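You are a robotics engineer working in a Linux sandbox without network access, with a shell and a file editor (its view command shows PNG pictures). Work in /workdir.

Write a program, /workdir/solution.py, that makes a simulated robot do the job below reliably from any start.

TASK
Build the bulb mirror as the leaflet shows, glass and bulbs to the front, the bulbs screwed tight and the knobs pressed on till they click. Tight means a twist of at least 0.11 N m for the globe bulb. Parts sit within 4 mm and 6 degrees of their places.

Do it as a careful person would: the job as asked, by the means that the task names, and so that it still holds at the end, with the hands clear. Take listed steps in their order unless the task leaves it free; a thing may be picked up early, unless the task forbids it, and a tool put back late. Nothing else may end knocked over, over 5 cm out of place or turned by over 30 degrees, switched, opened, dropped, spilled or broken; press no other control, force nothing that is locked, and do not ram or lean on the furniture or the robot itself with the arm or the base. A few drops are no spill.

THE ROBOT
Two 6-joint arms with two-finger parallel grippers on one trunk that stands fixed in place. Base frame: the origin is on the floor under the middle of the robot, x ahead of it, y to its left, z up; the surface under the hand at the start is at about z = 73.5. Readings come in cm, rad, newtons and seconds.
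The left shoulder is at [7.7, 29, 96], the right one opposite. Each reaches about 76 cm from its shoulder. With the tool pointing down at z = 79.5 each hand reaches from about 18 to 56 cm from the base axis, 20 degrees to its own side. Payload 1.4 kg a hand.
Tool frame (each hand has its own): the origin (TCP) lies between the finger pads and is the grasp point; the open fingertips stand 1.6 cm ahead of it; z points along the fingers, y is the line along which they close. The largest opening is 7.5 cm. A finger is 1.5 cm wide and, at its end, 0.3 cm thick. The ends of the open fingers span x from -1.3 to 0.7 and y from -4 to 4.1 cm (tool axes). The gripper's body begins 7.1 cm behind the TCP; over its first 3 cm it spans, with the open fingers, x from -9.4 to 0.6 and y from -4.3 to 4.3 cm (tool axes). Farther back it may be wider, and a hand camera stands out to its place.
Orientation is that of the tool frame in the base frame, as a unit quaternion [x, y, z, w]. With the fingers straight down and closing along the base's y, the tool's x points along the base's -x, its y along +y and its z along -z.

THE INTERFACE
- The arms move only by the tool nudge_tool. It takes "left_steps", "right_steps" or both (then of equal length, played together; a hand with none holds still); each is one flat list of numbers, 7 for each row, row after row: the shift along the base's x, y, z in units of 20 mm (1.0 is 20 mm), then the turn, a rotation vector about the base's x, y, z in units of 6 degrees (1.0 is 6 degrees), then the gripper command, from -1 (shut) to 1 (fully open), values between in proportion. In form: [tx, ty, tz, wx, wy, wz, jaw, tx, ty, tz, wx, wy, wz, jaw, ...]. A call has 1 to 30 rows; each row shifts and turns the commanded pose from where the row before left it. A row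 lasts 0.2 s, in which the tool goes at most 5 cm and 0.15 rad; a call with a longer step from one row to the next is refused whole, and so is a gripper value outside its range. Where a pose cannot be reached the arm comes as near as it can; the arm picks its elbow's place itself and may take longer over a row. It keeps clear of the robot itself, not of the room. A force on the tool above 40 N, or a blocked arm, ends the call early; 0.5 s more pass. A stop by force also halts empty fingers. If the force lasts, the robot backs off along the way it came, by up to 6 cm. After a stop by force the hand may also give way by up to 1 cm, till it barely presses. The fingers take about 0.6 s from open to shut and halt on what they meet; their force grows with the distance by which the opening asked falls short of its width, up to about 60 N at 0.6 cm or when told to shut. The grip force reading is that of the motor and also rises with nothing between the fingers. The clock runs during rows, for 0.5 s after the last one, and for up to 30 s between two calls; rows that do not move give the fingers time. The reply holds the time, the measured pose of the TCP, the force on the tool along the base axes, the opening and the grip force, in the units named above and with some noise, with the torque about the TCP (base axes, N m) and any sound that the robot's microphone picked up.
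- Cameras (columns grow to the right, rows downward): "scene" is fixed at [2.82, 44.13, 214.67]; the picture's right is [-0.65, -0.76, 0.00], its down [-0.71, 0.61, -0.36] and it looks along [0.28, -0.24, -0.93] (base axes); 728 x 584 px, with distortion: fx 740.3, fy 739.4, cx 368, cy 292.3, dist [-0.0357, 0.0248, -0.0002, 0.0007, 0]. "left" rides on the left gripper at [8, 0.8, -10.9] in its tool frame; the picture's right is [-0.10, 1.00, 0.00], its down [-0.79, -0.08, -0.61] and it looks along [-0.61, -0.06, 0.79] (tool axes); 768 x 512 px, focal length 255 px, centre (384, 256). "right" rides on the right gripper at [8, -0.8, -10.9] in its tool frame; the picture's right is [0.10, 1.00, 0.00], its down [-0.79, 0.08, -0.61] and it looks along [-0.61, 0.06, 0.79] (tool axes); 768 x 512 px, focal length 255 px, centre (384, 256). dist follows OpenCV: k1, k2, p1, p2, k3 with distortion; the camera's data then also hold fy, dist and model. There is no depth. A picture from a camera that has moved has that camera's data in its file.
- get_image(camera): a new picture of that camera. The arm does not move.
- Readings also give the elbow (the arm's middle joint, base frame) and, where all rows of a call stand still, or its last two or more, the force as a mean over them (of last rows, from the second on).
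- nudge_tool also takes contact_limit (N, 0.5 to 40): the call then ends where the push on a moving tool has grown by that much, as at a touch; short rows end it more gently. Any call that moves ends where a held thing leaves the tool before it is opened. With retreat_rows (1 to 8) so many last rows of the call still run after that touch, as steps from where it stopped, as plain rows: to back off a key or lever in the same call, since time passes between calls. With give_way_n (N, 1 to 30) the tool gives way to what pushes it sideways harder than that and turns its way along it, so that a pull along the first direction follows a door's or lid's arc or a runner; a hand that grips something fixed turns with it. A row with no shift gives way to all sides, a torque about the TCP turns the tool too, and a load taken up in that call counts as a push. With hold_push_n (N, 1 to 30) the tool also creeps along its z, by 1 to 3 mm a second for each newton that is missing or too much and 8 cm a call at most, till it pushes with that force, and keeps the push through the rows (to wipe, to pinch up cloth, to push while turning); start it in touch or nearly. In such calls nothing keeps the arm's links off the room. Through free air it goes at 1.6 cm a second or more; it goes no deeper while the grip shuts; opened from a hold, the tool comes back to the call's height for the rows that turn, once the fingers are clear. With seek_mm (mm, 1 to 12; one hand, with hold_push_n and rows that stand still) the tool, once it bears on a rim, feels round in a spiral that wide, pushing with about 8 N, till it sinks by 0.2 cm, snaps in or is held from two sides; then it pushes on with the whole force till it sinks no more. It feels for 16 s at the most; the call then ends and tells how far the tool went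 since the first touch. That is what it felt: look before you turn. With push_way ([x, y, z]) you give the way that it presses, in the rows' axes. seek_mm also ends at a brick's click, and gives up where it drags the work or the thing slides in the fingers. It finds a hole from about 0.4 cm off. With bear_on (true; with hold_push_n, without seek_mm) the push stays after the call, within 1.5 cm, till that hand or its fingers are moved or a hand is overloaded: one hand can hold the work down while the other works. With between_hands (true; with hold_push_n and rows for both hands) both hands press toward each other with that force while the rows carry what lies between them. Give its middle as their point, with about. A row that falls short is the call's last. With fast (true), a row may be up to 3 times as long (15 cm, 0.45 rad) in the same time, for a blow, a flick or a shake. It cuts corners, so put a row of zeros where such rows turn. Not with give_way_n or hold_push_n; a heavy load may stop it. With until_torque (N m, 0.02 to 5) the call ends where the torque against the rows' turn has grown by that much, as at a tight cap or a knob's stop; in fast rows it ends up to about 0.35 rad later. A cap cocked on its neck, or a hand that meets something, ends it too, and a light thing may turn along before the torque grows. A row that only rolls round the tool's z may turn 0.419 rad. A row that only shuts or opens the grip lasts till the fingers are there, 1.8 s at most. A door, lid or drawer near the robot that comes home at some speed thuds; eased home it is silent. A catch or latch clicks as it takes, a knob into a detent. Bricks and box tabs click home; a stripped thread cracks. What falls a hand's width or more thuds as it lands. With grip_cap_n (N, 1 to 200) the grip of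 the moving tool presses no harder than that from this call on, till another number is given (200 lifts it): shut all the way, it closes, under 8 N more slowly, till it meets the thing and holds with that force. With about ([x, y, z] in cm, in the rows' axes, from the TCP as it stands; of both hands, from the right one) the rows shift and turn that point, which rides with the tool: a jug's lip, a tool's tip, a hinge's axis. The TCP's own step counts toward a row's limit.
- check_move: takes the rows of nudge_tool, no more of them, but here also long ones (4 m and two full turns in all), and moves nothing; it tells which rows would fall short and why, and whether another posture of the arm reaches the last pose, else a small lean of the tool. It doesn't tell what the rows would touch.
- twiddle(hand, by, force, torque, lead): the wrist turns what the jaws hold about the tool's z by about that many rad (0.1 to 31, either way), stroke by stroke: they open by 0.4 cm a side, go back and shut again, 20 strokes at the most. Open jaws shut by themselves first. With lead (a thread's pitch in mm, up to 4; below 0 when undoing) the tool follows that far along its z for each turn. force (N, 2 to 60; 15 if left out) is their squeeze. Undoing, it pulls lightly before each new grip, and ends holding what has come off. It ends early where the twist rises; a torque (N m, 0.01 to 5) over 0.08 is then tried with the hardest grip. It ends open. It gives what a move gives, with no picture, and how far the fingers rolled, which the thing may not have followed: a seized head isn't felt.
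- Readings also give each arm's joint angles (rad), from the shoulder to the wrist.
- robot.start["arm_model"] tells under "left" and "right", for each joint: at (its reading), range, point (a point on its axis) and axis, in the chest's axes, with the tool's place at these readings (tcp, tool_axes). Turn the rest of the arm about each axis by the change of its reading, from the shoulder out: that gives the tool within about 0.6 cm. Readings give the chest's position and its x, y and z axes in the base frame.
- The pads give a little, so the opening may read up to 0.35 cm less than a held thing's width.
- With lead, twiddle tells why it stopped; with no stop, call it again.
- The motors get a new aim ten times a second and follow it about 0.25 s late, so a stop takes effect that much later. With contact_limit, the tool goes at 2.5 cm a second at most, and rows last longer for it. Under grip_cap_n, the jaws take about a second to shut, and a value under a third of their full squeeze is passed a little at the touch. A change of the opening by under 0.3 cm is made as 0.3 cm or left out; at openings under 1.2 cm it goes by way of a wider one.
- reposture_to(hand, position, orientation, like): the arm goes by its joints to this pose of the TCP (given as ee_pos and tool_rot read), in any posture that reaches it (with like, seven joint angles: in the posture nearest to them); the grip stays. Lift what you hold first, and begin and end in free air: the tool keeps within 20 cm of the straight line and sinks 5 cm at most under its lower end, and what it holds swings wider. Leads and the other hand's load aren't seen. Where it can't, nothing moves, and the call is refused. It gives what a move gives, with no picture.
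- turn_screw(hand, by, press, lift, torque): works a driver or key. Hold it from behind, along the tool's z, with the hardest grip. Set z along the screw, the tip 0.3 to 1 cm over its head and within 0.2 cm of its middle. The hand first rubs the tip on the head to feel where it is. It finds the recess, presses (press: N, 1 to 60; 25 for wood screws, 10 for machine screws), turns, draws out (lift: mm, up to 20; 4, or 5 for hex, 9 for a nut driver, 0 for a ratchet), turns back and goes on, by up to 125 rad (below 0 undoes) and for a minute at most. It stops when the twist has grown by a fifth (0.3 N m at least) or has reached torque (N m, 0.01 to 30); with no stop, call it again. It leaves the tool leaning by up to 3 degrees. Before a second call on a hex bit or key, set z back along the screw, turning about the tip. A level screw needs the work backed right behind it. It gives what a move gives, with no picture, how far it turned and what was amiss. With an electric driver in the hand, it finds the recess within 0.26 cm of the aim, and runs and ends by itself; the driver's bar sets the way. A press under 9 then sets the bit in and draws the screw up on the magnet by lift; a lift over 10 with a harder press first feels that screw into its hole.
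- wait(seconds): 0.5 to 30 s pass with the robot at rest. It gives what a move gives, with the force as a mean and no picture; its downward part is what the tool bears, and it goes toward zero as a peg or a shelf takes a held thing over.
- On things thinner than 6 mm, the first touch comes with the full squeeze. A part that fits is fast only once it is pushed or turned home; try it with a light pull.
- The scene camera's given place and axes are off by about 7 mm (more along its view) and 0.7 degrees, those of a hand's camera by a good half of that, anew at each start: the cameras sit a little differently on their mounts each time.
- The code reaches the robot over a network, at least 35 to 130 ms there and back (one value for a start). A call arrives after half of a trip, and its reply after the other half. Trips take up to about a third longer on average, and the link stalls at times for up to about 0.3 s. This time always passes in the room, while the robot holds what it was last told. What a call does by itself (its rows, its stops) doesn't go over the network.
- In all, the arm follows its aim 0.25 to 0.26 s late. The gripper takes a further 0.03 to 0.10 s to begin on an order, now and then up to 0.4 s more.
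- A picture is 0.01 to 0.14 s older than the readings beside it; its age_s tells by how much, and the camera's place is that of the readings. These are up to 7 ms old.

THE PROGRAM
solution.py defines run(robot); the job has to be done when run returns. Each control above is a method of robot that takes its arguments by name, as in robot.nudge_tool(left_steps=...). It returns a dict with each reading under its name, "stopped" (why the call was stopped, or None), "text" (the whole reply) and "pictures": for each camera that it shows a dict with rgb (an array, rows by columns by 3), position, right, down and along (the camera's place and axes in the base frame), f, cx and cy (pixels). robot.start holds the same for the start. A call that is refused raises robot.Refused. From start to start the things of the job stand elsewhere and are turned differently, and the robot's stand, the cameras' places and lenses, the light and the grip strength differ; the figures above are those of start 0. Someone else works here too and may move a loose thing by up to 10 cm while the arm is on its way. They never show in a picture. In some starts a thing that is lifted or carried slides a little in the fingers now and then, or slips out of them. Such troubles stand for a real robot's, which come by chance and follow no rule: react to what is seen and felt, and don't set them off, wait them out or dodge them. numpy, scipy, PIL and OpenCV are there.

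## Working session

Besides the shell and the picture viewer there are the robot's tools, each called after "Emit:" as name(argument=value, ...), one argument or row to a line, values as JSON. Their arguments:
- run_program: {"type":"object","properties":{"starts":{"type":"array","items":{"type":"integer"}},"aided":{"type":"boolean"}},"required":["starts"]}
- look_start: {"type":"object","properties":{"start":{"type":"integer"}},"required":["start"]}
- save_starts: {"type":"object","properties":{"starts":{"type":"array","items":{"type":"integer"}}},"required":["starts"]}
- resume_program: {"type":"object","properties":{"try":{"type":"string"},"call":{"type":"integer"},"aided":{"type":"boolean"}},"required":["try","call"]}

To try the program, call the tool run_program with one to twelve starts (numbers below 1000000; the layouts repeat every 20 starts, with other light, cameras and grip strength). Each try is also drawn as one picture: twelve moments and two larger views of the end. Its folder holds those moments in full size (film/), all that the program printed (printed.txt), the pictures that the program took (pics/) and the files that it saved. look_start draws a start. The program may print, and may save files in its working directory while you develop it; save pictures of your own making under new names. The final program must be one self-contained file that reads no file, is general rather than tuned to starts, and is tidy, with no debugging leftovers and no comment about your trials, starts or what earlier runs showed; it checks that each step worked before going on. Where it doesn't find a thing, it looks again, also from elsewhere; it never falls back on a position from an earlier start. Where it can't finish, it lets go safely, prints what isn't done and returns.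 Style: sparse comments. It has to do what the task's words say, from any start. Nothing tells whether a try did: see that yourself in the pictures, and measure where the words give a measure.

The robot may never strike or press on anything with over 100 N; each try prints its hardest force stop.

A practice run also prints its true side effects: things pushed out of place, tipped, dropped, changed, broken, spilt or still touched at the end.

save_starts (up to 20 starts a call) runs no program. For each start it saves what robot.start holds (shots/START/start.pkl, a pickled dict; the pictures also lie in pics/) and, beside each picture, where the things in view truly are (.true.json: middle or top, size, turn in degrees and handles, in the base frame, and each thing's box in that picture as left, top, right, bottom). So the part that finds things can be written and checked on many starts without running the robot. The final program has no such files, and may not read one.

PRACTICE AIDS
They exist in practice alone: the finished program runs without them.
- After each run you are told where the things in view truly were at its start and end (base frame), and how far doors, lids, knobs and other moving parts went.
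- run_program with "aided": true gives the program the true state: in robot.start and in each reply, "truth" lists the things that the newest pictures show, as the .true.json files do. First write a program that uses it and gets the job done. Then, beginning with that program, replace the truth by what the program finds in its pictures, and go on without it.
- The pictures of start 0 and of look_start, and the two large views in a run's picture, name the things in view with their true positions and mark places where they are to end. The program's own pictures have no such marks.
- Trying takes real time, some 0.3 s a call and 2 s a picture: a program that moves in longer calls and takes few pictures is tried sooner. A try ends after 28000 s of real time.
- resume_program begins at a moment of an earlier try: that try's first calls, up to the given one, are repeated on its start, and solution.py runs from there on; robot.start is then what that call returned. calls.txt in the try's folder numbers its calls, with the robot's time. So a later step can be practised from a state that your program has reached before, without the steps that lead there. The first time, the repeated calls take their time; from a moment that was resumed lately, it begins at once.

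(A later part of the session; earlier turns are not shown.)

```bash
cd /workdir; for f in mk.sh aid.py dbg.py common.py x6.py smoke.sh mock.py ed.py lib.py lay.py plan0.py ov.py last.sh; do echo "#### $f"; cat dev/$f; done
```

```text
#### mk.sh
#!/bin/bash
cd /workdir; cat src/[a-x]_*.py dev/aid.py dev/dbg.py dev/common.py dev/$1.py > solution.py; python -c "import ast;ast.parse(open('solution.py').read())"
#### aid.py
import os
os.environ["OMP_NUM_THREADS"]=os.environ["OPENBLAS_NUM_THREADS"]="1"
LIE=rx(-90)
def from_truth(t):
    n=t['name'].split()[-1]; c=np.array(t['centre']); R=rz(t['yaw']); z0=t['foot_top_z'][0]
    if n=='tray': return ('bulb tray' if 'bulb' in t['name'] else 'frame tray'),move(c[0],c[1],73.5)@R
    if n=='post': return n,move(c[0],c[1],c[2]-0.65)@R@move(0,-11.55,0)@LIE
    if n=='rail': return n,move(c[0],c[1],c[2]-0.65)@R@LIE
    if n=='bulb': return n,move(c[0],c[1],78.48)
    return n,move(c[0],c[1],z0)@R
def draw(b,view,k=1,things=None):
    im=cv2.resize(view.rgb[:,:,::-1],None,fx=k,fy=k,interpolation=cv2.INTER_CUBIC).copy()
    for t in things or b.things:
        if not t.known: continue
        rows=b.visible(view,t)
        for u in project(view.arm.camera(),apply(t.pose(),rows[:,:3]))[0]: cv2.circle(im,(int((u[0]+.5)*k),int((u[1]+.5)*k)),0 if k<2 else 1,(0,0,255),-1)
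    return im
def tile(ims,cols,f='/workdir/v/a.png'):
    H=max(i.shape[0] for i in ims); W=max(i.shape[1] for i in ims); ims=[cv2.copyMakeBorder(i,0,H-i.shape[0]+2,0,W-i.shape[1]+2,0) for i in ims]
    while len(ims)%cols: ims.append(ims[0]*0)
    cv2.imwrite(f,np.vstack([np.hstack(ims[k:k+cols]) for k in range(0,len(ims),cols)]))
#### dbg.py
import pickle,time,os
np.set_printoptions(precision=2,suppress=True,linewidth=200)
class Spy:
    """Counts calls and keeps the truth."""
    def __init__(s,robot):
        s.robot=robot; s.start=robot.start; s.Refused=robot.Refused; s.calls=0; s.pics=0; s.truth={}; s.note(robot.start); s.t0=time.time(); watchdog(s)
    def note(s,r):
        s.last=r.get('truth') or []
        for t in s.last: s.truth[(t['name'],round(t['centre'][0]),round(t['centre'][1]))]=t
    def __getattr__(s,name):
        f=getattr(s.robot,name)
        def call(**k):
            r=f(**k); s.calls+=1; s.note(r)
            with open('log.pkl','ab') as o: pickle.dump((s.calls,name,k,{a:b for a,b in r.items() if a not in('pictures','truth')}),o)
            if name!='get_image':
                ex=[l for l in r['text'].split('\n') if l and not l.startswith(('time_s','left_','right_','chest','left joints','right joints','stops so far'))]
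                if ex or r['stopped']: print(f'   !{s.calls}',r['stopped'],' | '.join(ex)[:400])
            return r
        return call
def snap(rig,view,tag=''):
    s=rig.robot; s.pics+=1; b=rig.belief
    cv2.imwrite(f'p{s.calls:04d}.jpg',view.rgb[:,:,::-1],[1,97])
    P=b.P; b.P=None; blob=pickle.dumps((b,b.arms.index(view.arm),P.astype(np.float32) if os.environ.get('FULL') else None)); b.P=P
    open(f'p{s.calls:04d}.pkl','wb').write(blob)
def brief(m): return ' '.join(f"{t.kind[:2]}{x.score:.2f}/{x.surprise:.0f}/{x.doubt:.0f}" for t,x in m.items())
import sys,types,__main__
class Pk(pickle.Pickler):
    def reducer_override(s,o):
        if isinstance(o,type) and globals().get(o.__name__) is o and o.__module__==__name__: return (eval,('__import__("sys").DEVG["%s"]'%o.__name__,))
        return NotImplemented
    def persistent_id(s,o):
        if isinstance(o,Shape):
            return next((k for k in SHAPES if SHAPES[k] is o),'knob')
        if isinstance(o,(Spy,View)): return 'none'
class Un(pickle.Unpickler):
    def persistent_load(s,k): return SHAPES.get(k)
sys.DEVG=globals()
def dump(o,f): Pk(open(f,'wb')).dump(o)
def load(f): return Un(open(f,'rb')).load()
def snap(rig,view):
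    s=rig.robot; s.pics+=1; b=rig.belief
    cv2.imwrite(f'p{s.calls:04d}.jpg',view.rgb[:,:,::-1],[1,97])
    P=b.P; b.P=np.diag(P).copy(); dump((b,view.arm,s.last),f'p{s.calls:04d}.pkl'); b.P=P
def checkpoint(rig,tag=''):
    r=rig.reply; rig.reply=None; dump((rig,rig.robot.calls),f'c{rig.robot.calls:04d}.pkl'); rig.reply=r; print('checkpoint',tag,rig.robot.calls,'t',r['time_s'])
def restore(robot,run,call):
    rig,n=load(f'/workdir/runs/{run}/c{call:04d}.pkl'); rig.robot=Spy(robot); rig.robot.calls=n; rig.reply=robot.start; return rig

def calls(run):
    f=open(__import__('glob').glob(f'/workdir/runs/{run}*')[0]+'/log.pkl','rb'); L=[]
    while 1:
        try: L.append(pickle.load(f))
        except EOFError: return L
import faulthandler,threading
LIMIT=1500
def watchdog(spy):
    def loop():
        last,t=-1,time.time()
        while 1:
            time.sleep(5)
            if spy.calls!=last: last,t=spy.calls,time.time()
            if time.time()-t>300 or time.time()-spy.t0>LIMIT:
                print('WATCHDOG',spy.calls,flush=True); faulthandler.dump_traceback(open('hang.txt','w')); os._exit(3)
    threading.Thread(target=loop,daemon=True).start()
#### common.py

def room_of(x0): return np.array([TABLE_BOX,fixed_box((0,-100,0),(30,100,30),move(x0+20.5,0,TABLE)@ry(30)),fixed_box((x0+28,-100,105),(150,100,140))])
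def which(start):
    p=np.array(start['left_ee_pos']+start['right_ee_pos']) if isinstance(start['left_ee_pos'],list) else np.r_[start['left_ee_pos'],start['right_ee_pos']]
    S=[pickle.load(open(f'/workdir/shots/{i}/start.pkl','rb')) for i in range(20)]
    return int(np.argmin([norm(np.r_[s['left_ee_pos'],s['right_ee_pos']]-p) for s in S]))
class Dev(Hands):
    def look(s,arm,things=None):
        v=super().look(arm,things); snap(s,v)
        print('  look',s.robot.calls,arm.name[0],brief(v.matches))
        return v
    def note(s,tag,*w):
        if tag=='lined up': return checkpoint(s,tag)
        if len(w)<3 or not isinstance(w[1],Thing): return print(tag,*w)
        arm,thing,goal=w[:3]
        if tag=='grasp': d=log6(inv(goal)@arm.pose()); return print(tag,thing.kind,s.robot.calls,d[:3],d[3:]/DEG)
        d=log6(inv(goal)@thing.pose()); key=HANDLING[thing.kind].keys[0]; R=goal[:3,:3]
        sd=np.sqrt(np.diag(R.T@s.belief.doubt(thing,s.base,apply(thing.pose(),key))@R))
        print(tag,s.robot.calls,'d',d[:3],(d[3:]/DEG).round(1),'sd',(sd*10).round(1),'F',arm.force@R,'gap',arm.gap,*['%.1f'%v for v in w[3:]])
    def seed(s,i):
        T={}; b=s.belief
        for f in sorted(__import__('glob').glob(f'/workdir/shots/{i%20}/pics/*.true.json')):
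            for t in __import__('json').load(open(f))['things']: T[(t['name'],tuple(t['centre']))]=t
        for t in T.values():
            k,M=from_truth(t)
            if k in SHAPES and 'tray' not in k: b.put(b.add(k),None,M,spread((.3,.3,.05),(.3,.3,1)))
        b.put(b.add('bulb tray'),None,s.loose('pane')[0].pose()@inv(PANE_SLOT),spread((.3,.3,.03),(.1,.1,1)))
        r=s.loose('rail')[0].pose(); b.put(b.add('frame tray'),None,move(r[0,3],r[1,3],TABLE)@rz(heading(r[:3,0])-90)@move(7.6,-2.2,0),spread((.7,.7,.03),(.1,.1,1)))
        x0=s.loose('bulb tray')[0].pose()[0,3]; s.room=room_of(x0); s.front_edge=x0-17
        base=s.base=s.loose('base')[0]; s.middle=np.mean([t.pose()[1,3] for t in s.loose('bulb tray','frame tray')])
        for a in b.arms: s.look_at_fingers(View(a,s.robot.start['pictures'][a.name]['rgb']))
        for a in b.arms: s.park(a)
        for a in b.arms:
            tray=s.loose('frame tray' if a.side>0 else 'bulb tray')[0]; c=base.pose()[:3,3]
            for k in range(3):
                p=c+(tray.pose()[:3,3]-c)*(0.2,0.8,0.45)[k]+Z*4
                s.watch(a,p+np.array([(5,5,0),(5,-5,0),(-5,5,0),(-5,-5,0)]),near=(24,32),rate=lambda u:u[:,2]+b.rng.normal(size=len(u))*.4)
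                v=s.look(a)
                if k==0: s.look_at_fingers(v)
            s.park(a)
    def relocate(s,k):
        way=s.choose_stand(s.seats[k:]); goal=way[-1]; print('STAND',goal[:2,3],heading(goal[:3,1]))
        for _ in range(5):
            d=difference(goal,s.base.pose())
            if norm(d[:2])<1.2 and abs(d[5])<4*DEG: break
            s.drag(s.drag_way(goal,s.loose(*SMALL))); print('base',s.base.pose()[:2,3],heading(s.base.pose()[:3,1]))
        checkpoint(s,'stand')
    def do(s,k):
        seat=s.seats[k]; c=s.choose_part(seat) if k else None
        if c is None: s.relocate(k); c=s.choose_part(seat)
        thing,arm,merit=c; print('SEAT',k,seat.kind,arm.name,merit.max().round(1))
        j=s.fetch(arm,thing,merit); tw=seat.merit(s.rate_seat(arm,seat))[1][j]
        s.belief.respin(thing,inv(seat.how.twins[tw])); checkpoint(s,'fetched')
        s.fit(arm,seat,thing); checkpoint(s,'seat %d'%k)
def guarded(f):
    def run(robot):
        try: f(robot)
        except Exception:
            import traceback; print(traceback.format_exc()[-900:])
    return run
#### x6.py
LIMIT=1500
@guarded
def run(robot):
    s=Dev(Spy(robot)); s.seed(which(robot.start)); checkpoint(s,'seeded')
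    for k in range(8): s.do(k)
#### smoke.sh
#!/bin/bash
mkdir -p /tmp/m$1; cd /tmp/m$1; OMP_NUM_THREADS=1 timeout ${2:-250} python -c "
exec(open('/workdir/solution.py').read()); exec(open('/workdir/dev/mock.py').read()); blind(Dev); m=Mock($1); t=time.time(); run(m); print('sim',m.t,'real',time.time()-t)" 2>&1 | grep -v "^near\|^seen\|^press\|^left\|^grasp\|^checkpoint"
#### mock.py
class Mock:
    """Kinematic stand-in for smoke tests."""
    Refused=type('Refused',(Exception,),{})
    def __init__(s,i):
        s.start=pickle.load(open(f'/workdir/shots/{i}/start.pkl','rb')); s.r=dict(s.start); s.t=0
        s.T={n:forward(sd,np.delete(s.start[n+'_joint angles'],2)) for n,sd in(('left',1),('right',-1))}
    def nudge_tool(s,**k):
        for n,sd in(('left',1),('right',-1)):
            for row in np.reshape(k.get(n+'_steps',[]),(-1,7)):
                assert norm(row[:3])<=2.5 and norm(row[3:6])*6*DEG<=0.15,row
                s.T[n]=frame(exp6(np.r_[0,0,0,row[3:6]*6*DEG])[:3,:3]@s.T[n][:3,:3],s.T[n][:3,3]+2*row[:3]); s.t+=.2; s.r[n+'_finger_gap']=(row[6]+1)*3.75
            s.r[n+'_ee_pos']=s.T[n][:3,3].copy(); s.r[n+'_joint angles']=np.insert(inverse(sd,s.T[n]),2,0)
        s.t+=.5; s.r.update(stopped=None,text='',time_s=s.t); return dict(s.r)
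    def get_image(s,camera):
        sd=1 if camera=='left' else -1; C=s.T[camera]@nominal_mount(sd)
        return {'pictures':{camera:dict(rgb=np.zeros((512,768,3),np.uint8),position=C[:3,3],right=C[:3,0],down=C[:3,1],along=C[:3,2])}}
def blind(D):
    D.sighted=lambda s,*a: True
    D.look=lambda s,arm,things=None: s.picture(arm)
    D.look_at_fingers=lambda s,v: True
    grip=D.grip
    def g(s,arm,gap,**k):
        was=arm.gap; grip(s,arm,gap,**k)
        if gap==0:
            h=s.held(arm); t=h or min((t for t in s.belief.things if t.known and 'tray' not in t.kind and t.kind!='base' and t.parent is not s.base),key=lambda t:norm(t.pose()@np.r_[centre_of(t)*(1.9 if t.kind=='pane' else 1),1]-arm.pose()[:,3]))
            w=was if h else was-(1.2 if sys._getframe(1).f_code.co_name=='drag' else SPARE[t.kind]); grip(s,arm,w)
    D.grip=g
    def press(s,arm,thing,goal,light,hard=None):
        s.line(arm,goal()@inv(thing.local)); return True
    D.press=press
#### ed.py
def sub(f,a,b):
    f='/workdir/'+f; s=open(f).read(); assert a in s,(f,a); open(f,'w').write(s.replace(a,b))
def span(f,a,b,new):
    f='/workdir/'+f; s=open(f).read(); i=s.index(a); j=s.index(b,i+1) if b else len(s); open(f,'w').write(s[:i]+new+s[j:])
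#### lib.py
import pickle,json,glob,sys,time
for _f in sorted(glob.glob('/workdir/src/[a-x]_*.py')): exec(compile(open(_f).read(),_f,'exec'))
np.set_printoptions(precision=2,suppress=True,linewidth=200)
exec(open('/workdir/dev/aid.py').read())
#### lay.py
class Fake:
    def __init__(s,i): s.start=pickle.load(open(f'/workdir/shots/{i}/start.pkl','rb'))
def room_of(x0): return np.array([TABLE_BOX,fixed_box((0,-100,0),(30,100,30),move(x0+20.5,0,TABLE)@ry(30)),fixed_box((x0+28,-100,105),(150,100,140))])
def layout(i,cls=None):
    rig=(cls or Planner)(Fake(i)); T={}
    for f in sorted(glob.glob(f'/workdir/shots/{i}/pics/*.true.json')):
        for t in json.load(open(f))['things']: T[(t['name'],tuple(t['centre']))]=t
    b=rig.belief; P={}
    for t in T.values():
        k,M=from_truth(t)
        if k in SHAPES and 'tray' not in k: th=b.add(k); b.put(th,None,M,np.zeros(6)); P.setdefault(k,[]).append(th)
    th=b.add('bulb tray'); b.put(th,None,P['pane'][0].pose()@inv(PANE_SLOT),np.zeros(6)); P['bulb tray']=[th]
    r=P['rail'][0].pose(); M=move(r[0,3],r[1,3],TABLE)@rz(heading(r[:3,0])-90)@move(7.6,-2.2,0)
    th=b.add('frame tray'); b.put(th,None,M,np.zeros(6)); P['frame tray']=[th]
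    x0=P['bulb tray'][0].pose()[0,3]; rig.room=room_of(x0); rig.base=P['base'][0]; rig.front_edge=x0-17
    rig.middle=(P['bulb tray'][0].pose()[1,3]+M[1,3])/2
    return rig,P
#### plan0.py
exec(open('/workdir/dev/lib.py').read()); exec(open('/workdir/dev/lay.py').read())
f=lambda T:'(%.0f,%.0f|%.0f)'%(*T[:2,3],heading(T[:3,1]))
for i in map(int,sys.argv[1:]):
    t0=time.time(); s,P=layout(i); out=[]
    try:
        for k,seat in enumerate(s.seats):
            how=seat.how
            for att in range(2):
                c=s.choose_part(seat) if (k or att) else None
                if c: break
                way=s.choose_stand(s.seats[k:]); out.append('STAND'+f(way[-1])+('!' if not s.fits(way[2:],[],0.1,7).all() else ''))
                for _ in range(6):
                    if len(way)<2: break
                    a,G,w,n=s.choose_handle(way); out.append('d%s%d/%d'%(a.name[0],n,len(way))); s.base.local=way[n-1]; way=way[n-1:]
            thing,arm,merit=c; tag=seat.kind[:2]+arm.name[0].upper()+'%.1f'%merit.max(); ease=rate_picks(s,arm,thing).max(0)
            if (merit+np.minimum(ease,0)).max()<(-2 if thing.kind=='rail' else max(merit.max()-1,-2)):
                if thing.kind in SMALL: g,T=s.plan_relay(thing,arm,ease-how.costs,merit); tag+='+relay'
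                else: a,b,T=s.plan_handover(thing,arm,merit,rate_picks(s,s.other(arm),thing).max(0)-how.costs); tag+='+hand(%.1f,%.1f)'%(how.costs[a],merit[b])
            out.append(tag); s.belief.put(thing,s.base,seat.local,np.zeros(6)); seat.thing=thing; seat.done=True
    except Failed as e: out.append('FAIL '+str(e))
    print(i,'%.0fs'%(time.time()-t0),' '.join(out),flush=True)
#### ov.py
exec(open('/workdir/dev/lib.py').read()); exec(open('/workdir/dev/dbg.py').read())
# ov.py run cols scale crop calls...
run=glob.glob(f'/workdir/runs/{sys.argv[1]}*')[0]; cols=int(sys.argv[2]); k=float(sys.argv[3]); crop=sys.argv[4]; ims=[]
for c in sys.argv[5:]:
    raw=c.endswith('r'); c=c.rstrip('r')
    b,arm,tr=load(f'{run}/p{int(c):04d}.pkl'); rgb=cv2.imread(f'{run}/p{int(c):04d}.jpg')[:,:,::-1].copy()
    v=View(arm,rgb); im=draw(b,v,k,[] if False else None) if not raw else cv2.resize(rgb[:,:,::-1],None,fx=k,fy=k,interpolation=cv2.INTER_CUBIC)
    if crop.startswith('c'):
        x,y,h=map(int,crop[1:].split(',')); x0,y0,x1,y1=x-h,y-h,x+h,y+h
    elif crop.startswith('t'):
        a=b.arms[0 if crop[1]=='l' else 1]; th=[t for t in b.things if t.parent is a]; p=(th[0].pose() if th else a.pose())[:3,3]
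        x,y=project(arm.camera(),p)[0].astype(int); h=int(crop[2:]); x=np.clip(x,h,768-h); y=np.clip(y,h,512-h); x0,y0,x1,y1=x-h,y-h,x+h,y+h
    elif crop!='-': x0,y0,x1,y1=map(int,crop.split(','))
    if crop!='-': im=im[int(y0*k):int(y1*k),int(x0*k):int(x1*k)].copy()
    cv2.putText(im,c+arm.name[0],(4,14),0,0.5,(0,0,255),1); ims.append(im)
tile(ims,cols)
#### last.sh
#!/bin/bash
# last.sh : newest run prefix
ls -d /workdir/runs/* | tail -1 | sed 's/_start.*//'
```

```bash
cd /workdir; ls runs/014_start9 | head -20; tail -20 runs/014_start9/printed.txt; tail -5 solution.py; cat start0/pics/000_scene.json | head -30
```

```text
L.pkl
calls.txt
film
film.png
log.pkl
pics
printed.txt
solution.py
LIMIT=1500
@guarded
def run(robot):
    s=Dev(Spy(robot)); s.seed(which(robot.start)); checkpoint(s,'seeded')
    for k in range(8): s.do(k)
{"position": [2.82, 44.13, 214.67], "right": [-0.6519, -0.7583, 0.0], "down": [-0.7065, 0.6073, -0.3633], "along": [0.2755, -0.2369, -0.9317], "f": 740.3, "cx": 368.0, "cy": 292.3, "fy": 739.4, "dist": [-0.0357, 0.0248, -0.0002, 0.0007, 0], "model": "radial", "age_s": 0.018}
```

View /workdir/start0/pics/000_scene.png

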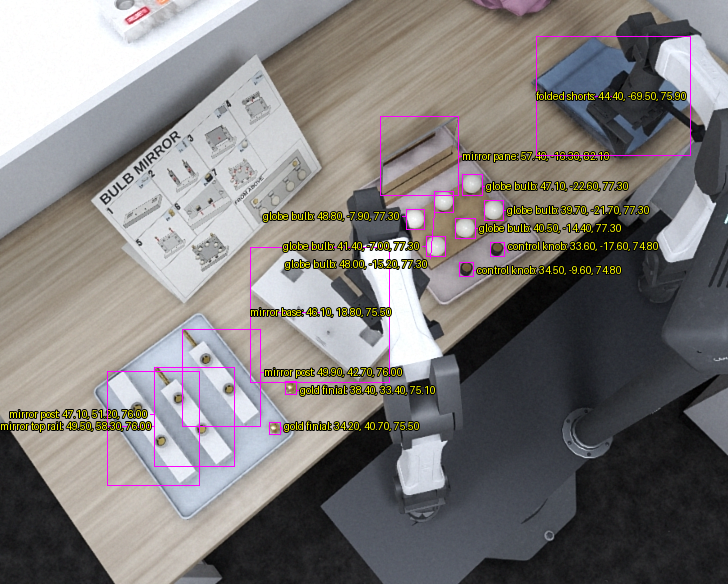

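```bash
cd /workdir; sed -i 's/LIMIT=1500/LIMIT=2400/' dev/x6.py; dev/mk.sh x6
```

```text
(no output)
```

Emit:
run_program(
  starts=[9,14],
  aided=true,
)

```text
start 9: the program ran to its end; ended at 280 s after 202 calls; force stops 0; side effects: none; picture: runs/015_start9/film.png
truly, at the start (base frame, cm): mirror base middle [46.5, 12.1, 75.5], turned -76.0 degrees; mirror post middle [48.5, 44.7, 76.0], turned -82.0 degrees; mirror post middle [49.5, 37.1, 76.0], turned -82.0 degrees; mirror top rail middle [46.8, 52.5, 76.0], turned 8.0 degrees; gold finial middle [33.6, 43.4, 75.5], turned 29.0 degrees; gold finial middle [33.6, 36.1, 75.5], turned -21.0 degrees; mirror pane middle [56.1, -18.6, 82.1], turned -90.0 degrees; globe bulb middle [39.1, -11.2, 77.3], turned -90.0 degrees; globe bulb middle [39.1, -18.6, 77.3], turned -90.0 degrees; globe bulb middle [39.1, -26.0, 77.3], turned -90.0 degrees; globe bulb middle [46.6, -11.2, 77.3], turned -90.0 degrees; globe bulb middle [46.6, -18.6, 77.3], turned -90.0 degrees; globe bulb middle [46.6, -26.0, 77.3], turned -90.0 degrees; control knob middle [32.6, -14.7, 74.8], turned -90.0 degrees; control knob middle [32.6, -22.7, 74.8], turned -90.0 degrees; folded shorts middle [44.4, -74.5, 75.9], turned -89.0 degrees
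truly, at the end (base frame, cm): mirror base middle [41.9, 12.0, 75.5], turned -57.0 degrees; mirror post middle [48.9, 4.0, 85.8], turned -57.0 degrees; mirror post middle [49.5, 37.1, 76.0], turned -82.0 degrees; mirror top rail middle [46.8, 52.5, 76.0], turned 8.0 degrees; gold finial middle [33.6, 43.4, 75.5], turned 29.0 degrees; gold finial middle [33.6, 36.1, 75.5], turned -21.0 degrees; mirror pane middle [56.1, -18.6, 82.1], turned -90.0 degrees; globe bulb middle [39.1, -11.2, 77.3], turned -90.0 degrees; globe bulb middle [39.1, -18.6, 77.3], turned -90.0 degrees; globe bulb middle [39.1, -26.0, 77.3], turned -90.0 degrees; globe bulb middle [46.6, -26.0, 77.3], turned -90.0 degrees; control knob middle [32.6, -14.7, 74.8], turned -90.0 degrees; control knob middle [32.6, -22.7, 74.8], turned -90.0 degrees; frame parts tray middle [45.6, 44.7, 74.3], turned -82.0 degrees; bulb tray middle [44.6, -18.6, 74.8], turned -90.0 degrees; mirror leaflet middle [77.3, 14.6, 86.8], turned -96.0 degrees
 0.1  0.4] sd [0.8 0.8 0.6] F [-1.33  0.14  0.4 ] gap 3.55 -0.2
press 135 d [ 0.02  0.01 -0.11] [-0.   0.1  0.4] sd [0.8 0.8 0.7] F [ 0.07 -4.56  6.89] gap 3.55 6.3
press 136 d [-0.    0.18 -0.18] [ 0.3 -0.1  0.3] sd [0.8 0.8 0.7] F [ 0.83 -8.61 11.28] gap 3.55 10.7
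  look 138 l ba0.80/0/0 po0.79/0/0 fr0.71/0/0 po0.66/1/12
pressed 138 d [ 0.03  0.06 -0.09] [-0.4 -0.   0.3] sd [1.  0.3 1.7] F [ 0.63 -0.88  0.6 ] gap 3.55
  look 141 r ba0.83/1/2 bu0.50/1/1 po0.76/1/0 pa0.60/1/1 fr0.82/0/0 ra0.80/1/0 po0.76/1/3
  look 142 l po0.58/1/2 ba0.79/1/0 po0.79/0/0 fr0.70/0/0
left 142 d [-0.    0.02 -0.01] [-0.1 -0.   0. ] sd [0.3 0.2 0.2] F [-0.14  1.63 -0.4 ] gap 4.54
checkpoint seat 0 142 t 212.9
STAND [40.6  11.03] 30.00000000000002
drag left 4 4
  look 145 l ba0.82/2/1 bu0.76/1/1 po0.70/2/1 fr0.90/0/0 kn0.82/0/0 kn0.79/0/0
  look 147 l ba0.78/1/1 bu0.75/1/0 po0.69/1/1 fr0.90/0/0 kn0.77/0/0 kn0.79/0/0
  look 154 l bu0.87/0/1 po0.72/1/2 fr0.95/0/0 ba0.79/0/9
base [41.93 11.95] 32.5810400772275
drag left 3 3
  look 157 l bu0.75/0/1 po0.71/1/1 ba0.81/1/0 fr0.92/0/0 kn0.82/0/0 kn0.81/0/0
  look 159 l bu0.74/0/1 ba0.81/0/1 po0.67/0/1 fr0.92/0/0 kn0.74/1/0 kn0.78/0/0
  look 166 l bu0.86/0/1 po0.72/1/2 fr0.95/0/0 ba0.81/1/9
base [41.92 11.94] 32.76391447792619
drag left 3 3
  look 169 l bu0.78/0/1 po0.71/1/1 ba0.84/1/0 fr0.93/0/0 kn0.84/1/0 kn0.74/0/0
  look 171 l bu0.73/0/1 ba0.80/0/1 po0.68/1/1 fr0.92/0/0 kn0.77/1/0 kn0.77/0/0
  look 178 l bu0.87/0/1 po0.70/1/2 fr0.95/0/0 ba0.80/1/9
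base [41.89 11.94] 32.78468382023081
drag left 3 3
  look 181 l bu0.78/0/1 po0.71/2/1 ba0.82/1/0 fr0.93/0/0 kn0.77/0/0 kn0.81/0/0
  look 183 l ba0.81/1/1 bu0.74/1/0 po0.67/1/1 fr0.92/0/0 kn0.77/1/0 kn0.81/0/0
  look 190 l bu0.88/0/1 po0.68/1/2 fr0.94/0/0 ba0.79/0/9
base [41.84 11.95] 32.94416754839004
drag left 3 3
  look 193 l bu0.79/1/1 po0.71/2/1 ba0.83/1/0 fr0.93/0/0 kn0.80/1/0 kn0.78/0/0
  look 195 l ba0.80/2/1 bu0.72/1/0 po0.69/2/1 fr0.92/0/0 kn0.73/1/0 kn0.77/0/0
  look 202 l bu0.86/0/1 po0.70/1/2 fr0.94/0/0 ba0.80/1/9
base [41.86 11.95] 32.925206352200306
checkpoint stand 202 t 280.0
Traceback (most recent call last):
  File "solution.py", line 1906, in run
    try: f(robot)
         ~^^^^^^^
  File "solution.py", line 1914, in run
    for k in range(8): s.do(k)
                       ~~~~^^^
  File "solution.py", line 1900, in do
    thing,arm,merit=c; print('SEAT',k,seat.kind,arm.name,merit.max().round(1))
    ^^^^^^^^^^^^^^^
TypeError: cannot unpack non-iterable NoneType object

start 14: the program ran to its end; ended at 656 s after 419 calls; force stops 1, the hardest at 41 N; side effects: none; picture: runs/015_start14/film.png
truly, at the start (base frame, cm): mirror base middle [36.0, -4.3, 75.5], turned -87.0 degrees; mirror post middle [39.7, 28.5, 76.0], turned -91.0 degrees; mirror post middle [39.5, 20.8, 76.0], turned -91.0 degrees; mirror top rail middle [39.2, 36.4, 76.0], turned -1.0 degrees; gold finial middle [23.9, 33.1, 75.5], turned -91.0 degrees; gold finial middle [23.4, 28.7, 75.5], turned 94.0 degrees; mirror pane middle [46.8, -34.9, 82.1], turned -92.0 degrees; globe bulb middle [30.1, -27.0, 77.3], turned -92.0 degrees; globe bulb middle [29.8, -34.4, 77.3], turned -92.0 degrees; globe bulb middle [29.6, -41.8, 77.3], turned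 -92.0 degrees; globe bulb middle [37.6, -27.3, 77.3], turned -92.0 degrees; globe bulb middle [37.3, -34.7, 77.3], turned -92.0 degrees; globe bulb middle [37.1, -42.0, 77.3], turned -92.0 degrees; control knob middle [23.5, -30.2, 74.8], turned -92.0 degrees; control knob middle [23.2, -38.2, 74.8], turned -92.0 degrees; bulb tray middle [35.3, -34.6, 74.8], turned -92.0 degrees
truly, at the end (base frame, cm): mirror base middle [36.0, -3.0, 75.5], turned -86.0 degrees; mirror post middle [38.3, -13.3, 85.8], turned -87.0 degrees; mirror post middle [36.8, 7.6, 85.8], turned -85.0 degrees; mirror top rail middle [37.6, -2.9, 94.3], turned -86.0 degrees; gold finial middle [38.9, -13.3, 97.7], turned 123.0 degrees; gold finial middle [37.5, 7.7, 97.7], turned -70.0 degrees; mirror pane middle [38.6, -2.8, 84.4], turned -86.0 degrees; globe bulb middle [31.8, -27.8, 77.3], turned -93.0 degrees; globe bulb middle [31.4, -35.1, 77.3], turned -93.0 degrees; globe bulb middle [31.1, -42.6, 77.3], turned -94.0 degrees; globe bulb middle [40.2, -28.3, 77.2], turned -93.0 degrees; globe bulb middle [39.9, -35.9, 77.2], turned -95.0 degrees; globe bulb middle [38.5, -42.9, 77.3], turned -93.0 degrees; control knob middle [32.8, 0.7, 77.5], turned -41.0 degrees; control knob middle [33.3, -7.1, 77.5], turned 137.0 degrees; bulb tray middle [36.9, -35.4, 74.8], turned -93.0 degrees
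1/1
grasp knob 389 [ 0.07 -0.02  0.04] [0.21 0.31 0.28]
  look 393 r po0.74/2/2 pa0.93/0/1 ba0.79/2/0 bu0.19/0/1 bu0.05/0/1 bu0.15/1/1 kn0.95/1/2
checkpoint fetched 393 t 625.0
  look 395 r po0.57/1/2 po0.78/1/2 pa0.13/0/1 ba0.84/1/1 bu0.17/0/0 fr0.78/0/0 bu0.09/0/1 bu0.08/0/1 bu0.05/0/1 bu0.07/0/1 kn0.96/0/1
seen 396 d [ 0.   -0.    2.46] [0.1 0.1 0.2] sd [0.6 0.6 1.2] F [ 0.08 -0.31  0.5 ] gap 2.42
  look 398 r po0.53/1/1 po0.77/1/1 pa0.16/0/1 ba0.86/1/0 bu0.14/0/0 fr0.72/0/0 kn0.96/0/0 bu0.08/0/1 bu0.05/0/1 bu0.05/1/1 bu0.01/0/1
  look 399 l po0.75/0/2 ba0.76/2/0 fr0.84/1/0
near 400 d [ 0.01 -0.03  1.47] [-0.1 -0.3  0.5] sd [0.6 0.6 1.1] F [-0.33 -0.37  1.1 ] gap 2.42
checkpoint lined up 400 t 634.5
press 401 d [-0.02 -0.03  1.16] [-0.2 -0.4  0.4] sd [0.6 0.6 1.1] F [ 0.48 -0.33  1.  ] gap 2.42 -0.1
press 402 d [0.01 0.02 0.75] [-0.  -0.4  0.5] sd [0.7 0.6 1.1] F [ 0.89 -0.16  1.1 ] gap 2.42 -0.0
press 403 d [ 0.03 -0.    0.32] [-0.1 -0.5  0.4] sd [0.7 0.6 1.1] F [1.53 0.29 0.1 ] gap 2.42 -1.0
press 404 d [0.12 0.08 0.13] [ 0.4 -1.1  0.6] sd [0.7 0.6 1.1] F [ 0.67 -1.75  3.21] gap 2.42 2.1
press 405 d [0.08 0.07 0.11] [ 0.4 -1.5  0.7] sd [0.7 0.7 1.1] F [ 0.66 -3.24  6.81] gap 2.42 5.7
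press 406 d [0.07 0.04 0.03] [ 0.4 -1.1  0.6] sd [0.8 0.7 1.1] F [-5.03 -4.2  10.72] gap 2.42 9.6
press 407 d [ 0.14  0.06 -0.06] [ 0.4 -0.7  0.5] sd [0.8 0.7 1.1] F [-7.01 -7.95 15.63] gap 2.42 14.5
press 408 d [ 0.13  0.06 -0.1 ] [ 0.2 -1.1  0.5] sd [0.8 0.7 1.1] F [-3.69 -9.1  16.23] gap 2.42 15.1
press 409 d [ 0.2   0.03 -0.15] [ 0.1 -1.2  0.4] sd [0.8 0.7 1.1] F [ -6.53 -10.87  21.24] gap 2.42 20.1
   !410 None heard: snap
press 410 d [ 0.24  0.02 -0.3 ] [ 0.3 -0.8  0.3] sd [0.8 0.7 1.1] F [ -7.62 -13.39  24.05] gap 2.42 22.9
press 411 d [ 0.2   0.01 -0.32] [ 0.3 -1.   0.1] sd [0.8 0.7 1.1] F [ -6.37 -14.08  26.05] gap 2.42 24.9
press 412 d [ 0.3  -0.01 -0.36] [ 0.3 -1.1  0.1] sd [0.8 0.7 1.1] F [ -9.59 -15.63  29.55] gap 2.42 28.5
press 413 d [ 0.38 -0.05 -0.51] [ 0.3 -1.4  0.1] sd [0.9 0.8 1.1] F [ -9.31 -15.95  32.06] gap 2.42 31.0
  look 415 l po0.72/1/0 ba0.73/1/0 fr0.85/0/0
pressed 415 d [ 0.15  0.13 -0.07] [ 0.7 -1.8  0.4] sd [1.5 1.4 1.9] F [ 0.04 -4.8   5.41] gap 2.42
  look 418 r po0.54/1/2 po0.77/1/2 pa0.35/0/1 ba0.82/4/1 bu0.13/0/0 fr0.74/0/0 bu0.05/0/1 bu0.08/1/1 bu0.07/0/1 kn0.95/1/1
  look 419 l po0.72/1/0 ba0.76/1/0 fr0.87/0/0
left 419 d [-0.02  0.01  0.01] [-0.1 -0.1  0. ] sd [0.3 0.2 1.4] F [ 0.01  0.2  -0.8 ] gap 3.39
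checkpoint seat 7 419 t 655.6
```

```bash
cd /workdir; grep -v "^  look\|^near\|^seen" runs/015_start14/printed.txt | cut -c1-170 | head -150
```

```text
checkpoint seeded 16 t 44.8
STAND [35.31 -0.83] -9.213864076586628e-15
drag left 6 6
base [36.11 -3.17] 3.7621827195431985
drag left 5 5
base [36.09 -3.05] 3.963374381236934
drag left 5 5
base [36.07 -3.06] 4.065374068155908
drag left 5 5
base [36.06 -2.99] 4.28278740404987
drag left 5 5
base [36.06 -2.89] 4.394413234669796
checkpoint stand 73 t 116.0
SEAT 0 post left 1.7
grasp post 80 [-0.09 -0.01  0.09] [ 0.23 -0.35  0.28]
checkpoint fetched 84 t 131.2
checkpoint lined up 94 t 148.6
press 95 d [-0.1  -0.04  1.88] [-0.2  0.6 -0.2] sd [0.6 0.4 0.5] F [-0.18 -0.99 -0.9 ] gap 3.55 0.9
press 96 d [-0.09 -0.01  1.55] [-0.1  0.4 -0.2] sd [0.7 0.4 0.5] F [-0.51 -0.16 -0.4 ] gap 3.55 1.4
press 97 d [-0.09  0.01  1.19] [-0.2  0.5 -0.2] sd [0.7 0.4 0.5] F [-2.25 -0.53 -1.  ] gap 3.55 0.8
press 98 d [-0.08  0.    0.45] [-0.1  0.5 -0.3] sd [0.8 0.5 0.6] F [-0.44 -0.47  0.6 ] gap 3.55 2.4
press 99 d [-0.05  0.04  0.03] [-0.1  0.5 -0.3] sd [0.8 0.5 0.6] F [-3.44 -3.04  1.12] gap 3.55 2.9
press 100 d [-0.1   0.1  -0.04] [0.5 0.2 0.5] sd [0.9 0.5 0.6] F [-3.71 -3.91  4.32] gap 3.55 6.1
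press 101 d [-0.04  0.   -0.09] [0.5 0.1 0.4] sd [0.9 0.5 0.6] F [-0.91 -4.12  5.92] gap 3.55 7.7
pressed 103 d [0.01 0.04 0.12] [ 0.4 -0.2  0.4] sd [1.  0.4 0.3] F [-1.31 -0.01 -1.2 ] gap 3.55
left 107 d [0.05 0.05 0.04] [-0.2  0.3 -0. ] sd [0.2 0.2 0.2] F [ 1.08  1.02 -0.91] gap 4.56
checkpoint seat 0 107 t 161.8
SEAT 1 post left 1.6
grasp post 115 [-0.13  0.08  0.04] [0.17 0.11 0.2 ]
checkpoint fetched 119 t 184.1
checkpoint lined up 130 t 204.1
press 131 d [0.   0.02 2.11] [ 0.2 -0.8  0.2] sd [0.7 0.4 0.4] F [ 1.19 -0.19  0.2 ] gap 3.59 3.0
press 132 d [-0.05  0.11  1.98] [ 0.3 -0.6  0.8] sd [0.8 0.4 0.4] F [-2.14 -5.74  4.32] gap 3.59 7.1
pressed 134 d [-0.04  0.22  2.03] [ 0.4 -1.1  1. ] sd [0.9 0.5 1.6] F [ 1.71 -1.24 -1.5 ] gap 3.59
checkpoint lined up 144 t 220.2
press 145 d [-0.   -0.05  1.98] [ 0.2 -0.  -0.2] sd [0.6 0.4 0.4] F [ 0.38 -0.23  0.3 ] gap 3.59 0.8
press 146 d [ 0.04 -0.04  1.71] [ 0.2  0.1 -0.3] sd [0.7 0.4 0.4] F [-0.54 -0.46 -0.5 ] gap 3.59 -0.0
press 147 d [0.04 0.03 1.33] [-0.1  0.5 -0.4] sd [0.8 0.5 0.4] F [-0.14 -1.8  -2.1 ] gap 3.59 -1.6
press 148 d [ 0.01 -0.05  0.91] [-0.1  0.4 -0.3] sd [0.8 0.5 0.5] F [ 0.42 -1.13  0.2 ] gap 3.59 0.7
press 149 d [ 0.01 -0.03  0.5 ] [-0.1  0.3 -0.4] sd [0.9 0.5 0.5] F [-0.25 -0.58 -0.4 ] gap 3.59 0.1
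press 150 d [0.02 0.01 0.02] [-0.1  0.1 -0.5] sd [1.  0.5 0.5] F [ 1.2  -0.09 -1.  ] gap 3.59 -0.5
press 151 d [-0.1   0.24 -0.08] [0.5 0.1 0.4] sd [1.  0.6 0.6] F [-1.2  -5.41  6.22] gap 3.59 6.7
press 152 d [-0.02  0.33 -0.12] [ 1.3 -0.1  1.2] sd [1.1 0.6 0.6] F [-1.23 -4.5   7.01] gap 3.55 7.5
pressed 154 d [-0.02  0.02  0.01] [ 0.1 -0.6  1.3] sd [0.8 0.4 0.5] F [ 1.44 -0.81  0.1 ] gap 3.55
left 158 d [-0.01  0.06  0.04] [-0.   0.2  0.2] sd [0.2 0.3 0.2] F [-0.45  0.73 -2.2 ] gap 4.56
checkpoint seat 1 158 t 235.2
SEAT 2 pane left 1.1
grasp pane 166 [-0.02 -0.05  0.08] [ 0.01  0.36 -0.04]
grasp pane 179 [-0.18 -0.09  0.16] [ 0.07 -0.24 -0.14]
checkpoint fetched 183 t 284.1
checkpoint lined up 197 t 319.8
press 198 d [-0.02 -0.03 15.78] [-0.2 -0.1  0.1] sd [0.7 0.8 0.5] F [ 1.77  2.17 -0.3 ] gap 0.35 -1.3
press 199 d [ 0.14 -0.1  15.39] [ 0.1 -0.3 -0. ] sd [0.8 0.9 0.5] F [ 1.59  1.08 -0.3 ] gap 0.35 -1.3
press 200 d [ 0.15 -0.21 15.16] [-0.1 -0.  -0.1] sd [0.8 0.9 0.5] F [ 0.47  0.87 -1.  ] gap 0.35 -2.0
press 201 d [-0.03 -0.1  14.7 ] [-0.3  0.2  0.1] sd [0.8 1.  0.5] F [ 1.82  1.47 -0.5 ] gap 0.35 -1.5
press 202 d [-0.09 -0.08 12.13] [-0.1 -0.1  0.3] sd [1.  1.1 0.6] F [ 1.76  2.07 -0.2 ] gap 0.35 -1.2
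press 203 d [-0.1   0.02  9.5 ] [-0.2  0.1  0.1] sd [1.  1.2 0.6] F [2.24 1.74 0.1 ] gap 0.35 -0.9
press 204 d [-0.08  0.03  7.16] [-0.1  0.  -0.1] sd [1.1 1.2 0.7] F [1.94 0.45 0.3 ] gap 0.35 -0.7
press 205 d [-0.   -0.04  4.74] [-0.1 -0.2  0.1] sd [1.1 1.3 0.7] F [ 1.16 -0.59 -1.2 ] gap 0.35 -2.2
press 206 d [ 0.17 -0.11  2.27] [-0.1 -0.2 -0.1] sd [1.1 1.3 0.7] F [-0.18 -0.99 -0.1 ] gap 0.35 -1.1
press 207 d [ 0.05 -0.05  0.61] [ 0.1 -0.2  0.1] sd [1.1 1.3 0.7] F [-0.22  1.02  0.6 ] gap 0.35 -0.4
press 208 d [ 0.04 -0.14  0.12] [-0.1  0.2 -0.1] sd [1.1 1.3 0.7] F [-0.89 -1.14  0.2 ] gap 0.35 -0.8
press 209 d [ 0.04 -0.09 -0.1 ] [-0.2  0.2  0.1] sd [1.2 1.3 0.7] F [-2.06 -0.75  8.2 ] gap 0.35 7.2
pressed 211 d [ 0.08 -0.06 -0.07] [ 0.2 -0.1  0.2] sd [5.7 2.2 2.9] F [1.23 1.61 2.1 ] gap 0.35
left 215 d [ 0.05 -0.01 -0.1 ] [-0.2 -0.1  0.1] sd [0.4 0.6 1.3] F [ 0.24 -0.82 -1.3 ] gap 1.36
checkpoint seat 2 215 t 344.1
SEAT 3 rail left 1.4
grasp rail 222 [-0.17  0.18 -0.01] [-0.06 -0.3  -0.55]
checkpoint fetched 226 t 359.6
checkpoint lined up 238 t 382.3
press 239 d [-0.03  0.05  4.84] [ 0.  -0.3  0.2] sd [0.4 0.5 0.4] F [-0.51 -0.16  0.  ] gap 3.55 2.7
press 240 d [-0.11  0.08  4.4 ] [ 0.1 -0.4  0.4] sd [0.4 0.5 0.4] F [-0.09  0.11  0.3 ] gap 3.55 3.0
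press 241 d [-0.12  0.07  4.09] [-0.2 -0.4  0.3] sd [0.5 0.5 0.4] F [-0.11 -0.09 -0.9 ] gap 3.55 1.8
press 242 d [-0.01 -0.    3.57] [ 0.   1.  -0.1] sd [0.5 0.5 0.5] F [-1.66  0.63 -0.7 ] gap 3.55 2.0
press 243 d [0.05 0.02 1.17] [-0.3  0.3 -0.1] sd [0.6 0.6 0.5] F [-0.66 -0.75 -0.4 ] gap 3.55 2.3
press 244 d [-0.   -0.03  0.43] [ 0.1 -0.2 -0.5] sd [0.6 0.6 0.5] F [-1.32 -0.2  -0.4 ] gap 3.55 2.3
press 245 d [-0.01 -0.01  0.13] [ 0.2 -0.5  0.1] sd [0.6 0.6 0.6] F [-1.32 -0.2   0.2 ] gap 3.55 2.9
press 246 d [-0.   -0.   -0.09] [0.1 0.1 0.2] sd [0.6 0.6 0.6] F [-1.08 -1.02  3.5 ] gap 3.55 6.2
press 247 d [-0.03  0.03 -0.15] [0.2 0.1 0.3] sd [0.6 0.6 0.6] F [-0.8  -1.34  5.4 ] gap 3.55 8.1
pressed 249 d [-0.07  0.07 -0.  ] [0.3 0.  0.2] sd [0.7 0.5 0.4] F [ 1.02  0.22 -2.1 ] gap 3.55
left 253 d [0.05 0.05 0.04] [-0.2  0.   0.1] sd [0.2 0.4 0.2] F [ 1.43  0.29 -0.8 ] gap 4.56
checkpoint seat 3 253 t 398.6
SEAT 4 finial left 1.4
grasp finial 260 [-0.01  0.02  0.02] [-0.08 -0.    0.  ]
checkpoint fetched 264 t 418.2
checkpoint lined up 277 t 443.4
press 278 d [-0.27 -0.02  1.09] [-0.4  0.2 -0.1] sd [0.5 0.6 0.5] F [2.17 2.14 0.4 ] gap 1.91 2.1
press 279 d [-0.1   0.01  0.95] [-0.4 -0.1 -0.2] sd [0.5 0.6 0.6] F [-0.18  0.31  0.3 ] gap 1.91 2.0
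press 280 d [-0.07 -0.07  0.12] [-0.4 -0.  -0.3] sd [0.6 0.6 0.6] F [3.04 1.78 0.8 ] gap 1.91 2.5
press 281 d [-0.03 -0.05  0.05] [-0.4  0.1 -0.5] sd [0.6 0.7 0.7] F [ 1.02  0.22 -0.2 ] gap 1.91 1.5
press 282 d [ 0.2   0.03 -0.12] [ 0.1 -0.8 -0.4] sd [0.6 0.7 0.7] F [0.95 0.63 3.5 ] gap 1.91 5.2
press 283 d [ 0.43  0.38 -0.16] [ 1.1 -1.3 -0.1] sd [0.6 0.7 0.7] F [-1.19  0.3   6.2 ] gap 1.91 7.9
pressed 285 d [ 0.35  0.4  -0.11] [ 1.2 -1.2  0. ] sd [1.6 1.1 1.7] F [0.15 0.69 2.3 ] gap 1.91
left 289 d [0.08 0.02 0.08] [0.2 0.3 0. ] sd [0.2 0.3 0.2] F [ 1.91  1.46 -0.11] gap 2.92
checkpoint seat 4 289 t 455.4
SEAT 5 finial left 1.6
grasp finial 296 [-0.03  0.02  0.15] [ 0.16 -0.14  0.17]
checkpoint fetched 300 t 473.8
checkpoint lined up 311 t 496.7
press 312 d [ 0.03 -0.02  1.03] [ 0.3  0.3 -0.7] sd [0.4 0.5 0.3] F [-1.5  -1.18  0.3 ] gap 1.91 0.2
press 313 d [ 0.08 -0.09  0.69] [ 0.1  0.3 -0.1] sd [0.4 0.5 0.4] F [1.43 1.59 0.4 ] gap 1.91 0.3
press 314 d [ 0.03 -0.07  0.28] [0.  0.3 0.1] sd [0.5 0.6 0.4] F [0.88 1.03 0.2 ] gap 1.91 0.1
press 315 d [-0.   -0.04 -0.04] [-0.1  0.3  0.2] sd [0.5 0.6 0.4] F [0.44 0.57 1.5 ] gap 1.91 1.4
press 316 d [ 0.13 -0.03 -0.14] [ 0.3 -0.1  0.4] sd [0.5 0.6 0.5] F [-1.21  1.32  5.39] gap 1.87 5.3
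press 317 d [ 0.13  0.15 -0.2 ] [ 0.8 -0.5  0.2] sd [0.5 0.6 0.5] F [-3.62 -2.38 11.5 ] gap 1.87 11.4
pressed 319 d [-0.01  0.13 -0.15] [ 0.5 -0.2  0.3] sd [1.8 0.7 1.6] F [-0.62 -1.56 -2.2 ] gap 1.87
left 323 d [-0.01  0.04  0.06] [ 0.1 -0.   0.2] sd [0.2 0.3 0.2] F [ 1.33  0.3  -0.4 ] gap 2.89
checkpoint seat 5 323 t 508.1
SEAT 6 knob left 0.8
grasp knob 333 [ 0.17 -0.02  0.09] [-0.07  0.31 -0.21]
checkpoint fetched 337 t 536.8
checkpoint lined up 349 t 556.5
press 350 d [-0.04 -0.12  1.06] [ 0.3  0.6 -0.3] sd [0.8 0.4 0.4] F [ 0.21  0.18 -0.  ] gap 2.38 1.5
press 351 d [0.06 0.02 0.81] [ 0.5  0.3 -0.3] sd [0.8 0.5 0.5] F [-0.8  -0.04  1.5 ] gap 2.38 3.0
press 352 d [0.02 0.06 0.39] [ 0.6  0.5 -0.2] sd [0.9 0.5 0.5] F [-0.33 -0.37  0.9 ] gap 2.38 2.4
press 353 d [0.08 0.06 0.04] [ 0.8  0.1 -0.3] sd [0.9 0.6 0.6] F [-2.19 -1.12  4.9 ] gap 2.38 6.4
press 354 d [ 0.11  0.05 -0.02] [ 1.1 -0.  -0.2] sd [0.9 0.6 0.6] F [-9.67 -8.65 16.53] gap 2.38 18.0
   !355 stopped in row 3 (left hand): the force on the tool passed its limit at 41 N (the readings are from after the stop); the commanded pose is now the measured one he
press 355 d [ 0.05  0.07 -0.1 ] [ 0.8  0.3 -0.4] sd [0.9 0.6 0.6] F [-7.31 -7.93 13.13] gap 2.38 14.6
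pressed 356 d [ 0.1   0.13 -0.02] [ 0.   1.4 -0.4] sd [0.9 0.3 0.5] F [-7.31 -7.93 13.13] gap 2.38
left 360 d [0.07 0.06 0.07] [-0.   0.3  0. ] sd [0.3 0.2 0.2] F [ 0.43  0.36 -1.6 ] gap 3.39
checkpoint seat 6 360 t 567.3
SEAT 7 knob right 0.8
grasp knob 369 [-0.01  0.04 -0.05] [-0.01 -0.16 -0.26]
press 378 d [0.09 0.05 0.44] [ 0.  -0.4  0.6] sd [0.9 0.6 0.7] F [0.1 0.3 0.6] gap 2.38 0.1
press 379 d [-0.03 -0.06  0.03] [-0.1 -0.4  0.5] sd [0.9 0.7 0.7] F [-0.   0.9  1.1] gap 2.38 0.6
press 380 d [ 0.02 -0.11 -0.04] [ 0.4 -0.1 -0.2] sd [1.  0.8 0.7] F [-2.   1.5 24.1] gap 2.38 23.6
grasp knob 389 [ 0.07 -0.02  0.04] [0.21 0.31 0.28]
checkpoint fetched 393 t 625.0
checkpoint lined up 400 t 634.5
press 401 d [-0.02 -0.03  1.16] [-0.2 -0.4  0.4] sd [0.6 0.6 1.1] F [ 0.48 -0.33  1.  ] gap 2.42 -0.1
press 402 d [0.01 0.02 0.75] [-0.  -0.4  0.5] sd [0.7 0.6 1.1] F [ 0.89 -0.16  1.1 ] gap 2.42 -0.0
press 403 d [ 0.03 -0.    0.32] [-0.1 -0.5  0.4] sd [0.7 0.6 1.1] F [1.53 0.29 0.1 ] gap 2.42 -1.0
press 404 d [0.12 0.08 0.13] [ 0.4 -1.1  0.6] sd [0.7 0.6 1.1] F [ 0.67 -1.75  3.21] gap 2.42 2.1
press 405 d [0.08 0.07 0.11] [ 0.4 -1.5  0.7] sd [0.7 0.7 1.1] F [ 0.66 -3.24  6.81] gap 2.42 5.7
press 406 d [0.07 0.04 0.03] [ 0.4 -1.1  0.6] sd [0.8 0.7 1.1] F [-5.03 -4.2  10.72] gap 2.42 9.6
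press 407 d [ 0.14  0.06 -0.06] [ 0.4 -0.7  0.5] sd [0.8 0.7 1.1] F [-7.01 -7.95 15.63] gap 2.42 14.5
press 408 d [ 0.13  0.06 -0.1 ] [ 0.2 -1.1  0.5] sd [0.8 0.7 1.1] F [-3.69 -9.1  16.23] gap 2.42 15.1
press 409 d [ 0.2   0.03 -0.15] [ 0.1 -1.2  0.4] sd [0.8 0.7 1.1] F [ -6.53 -10.87  21.24] gap 2.42 20.1
   !410 None heard: snap
press 410 d [ 0.24  0.02 -0.3 ] [ 0.3 -0.8  0.3] sd [0.8 0.7 1.1] F [ -7.62 -13.39  24.05] gap 2.42 22.9
press 411 d [ 0.2   0.01 -0.32] [ 0.3 -1.   0.1] sd [0.8 0.7 1.1] F [ -6.37 -14.08  26.05] gap 2.42 24.9
press 412 d [ 0.3  -0.01 -0.36] [ 0.3 -1.1  0.1] sd [0.8 0.7 1.1] F [ -9.59 -15.63  29.55] gap 2.42 28.5
press 413 d [ 0.38 -0.05 -0.51] [ 0.3 -1.4  0.1] sd [0.9 0.8 1.1] F [ -9.31 -15.95  32.06] gap 2.42 31.0
pressed 415 d [ 0.15  0.13 -0.07] [ 0.7 -1.8  0.4] sd [1.5 1.4 1.9] F [ 0.04 -4.8   5.41] gap 2.42
left 419 d [-0.02  0.01  0.01] [-0.1 -0.1  0. ] sd [0.3 0.2 1.4] F [ 0.01  0.2  -0.8 ] gap 3.39
checkpoint seat 7 419 t 655.6
```

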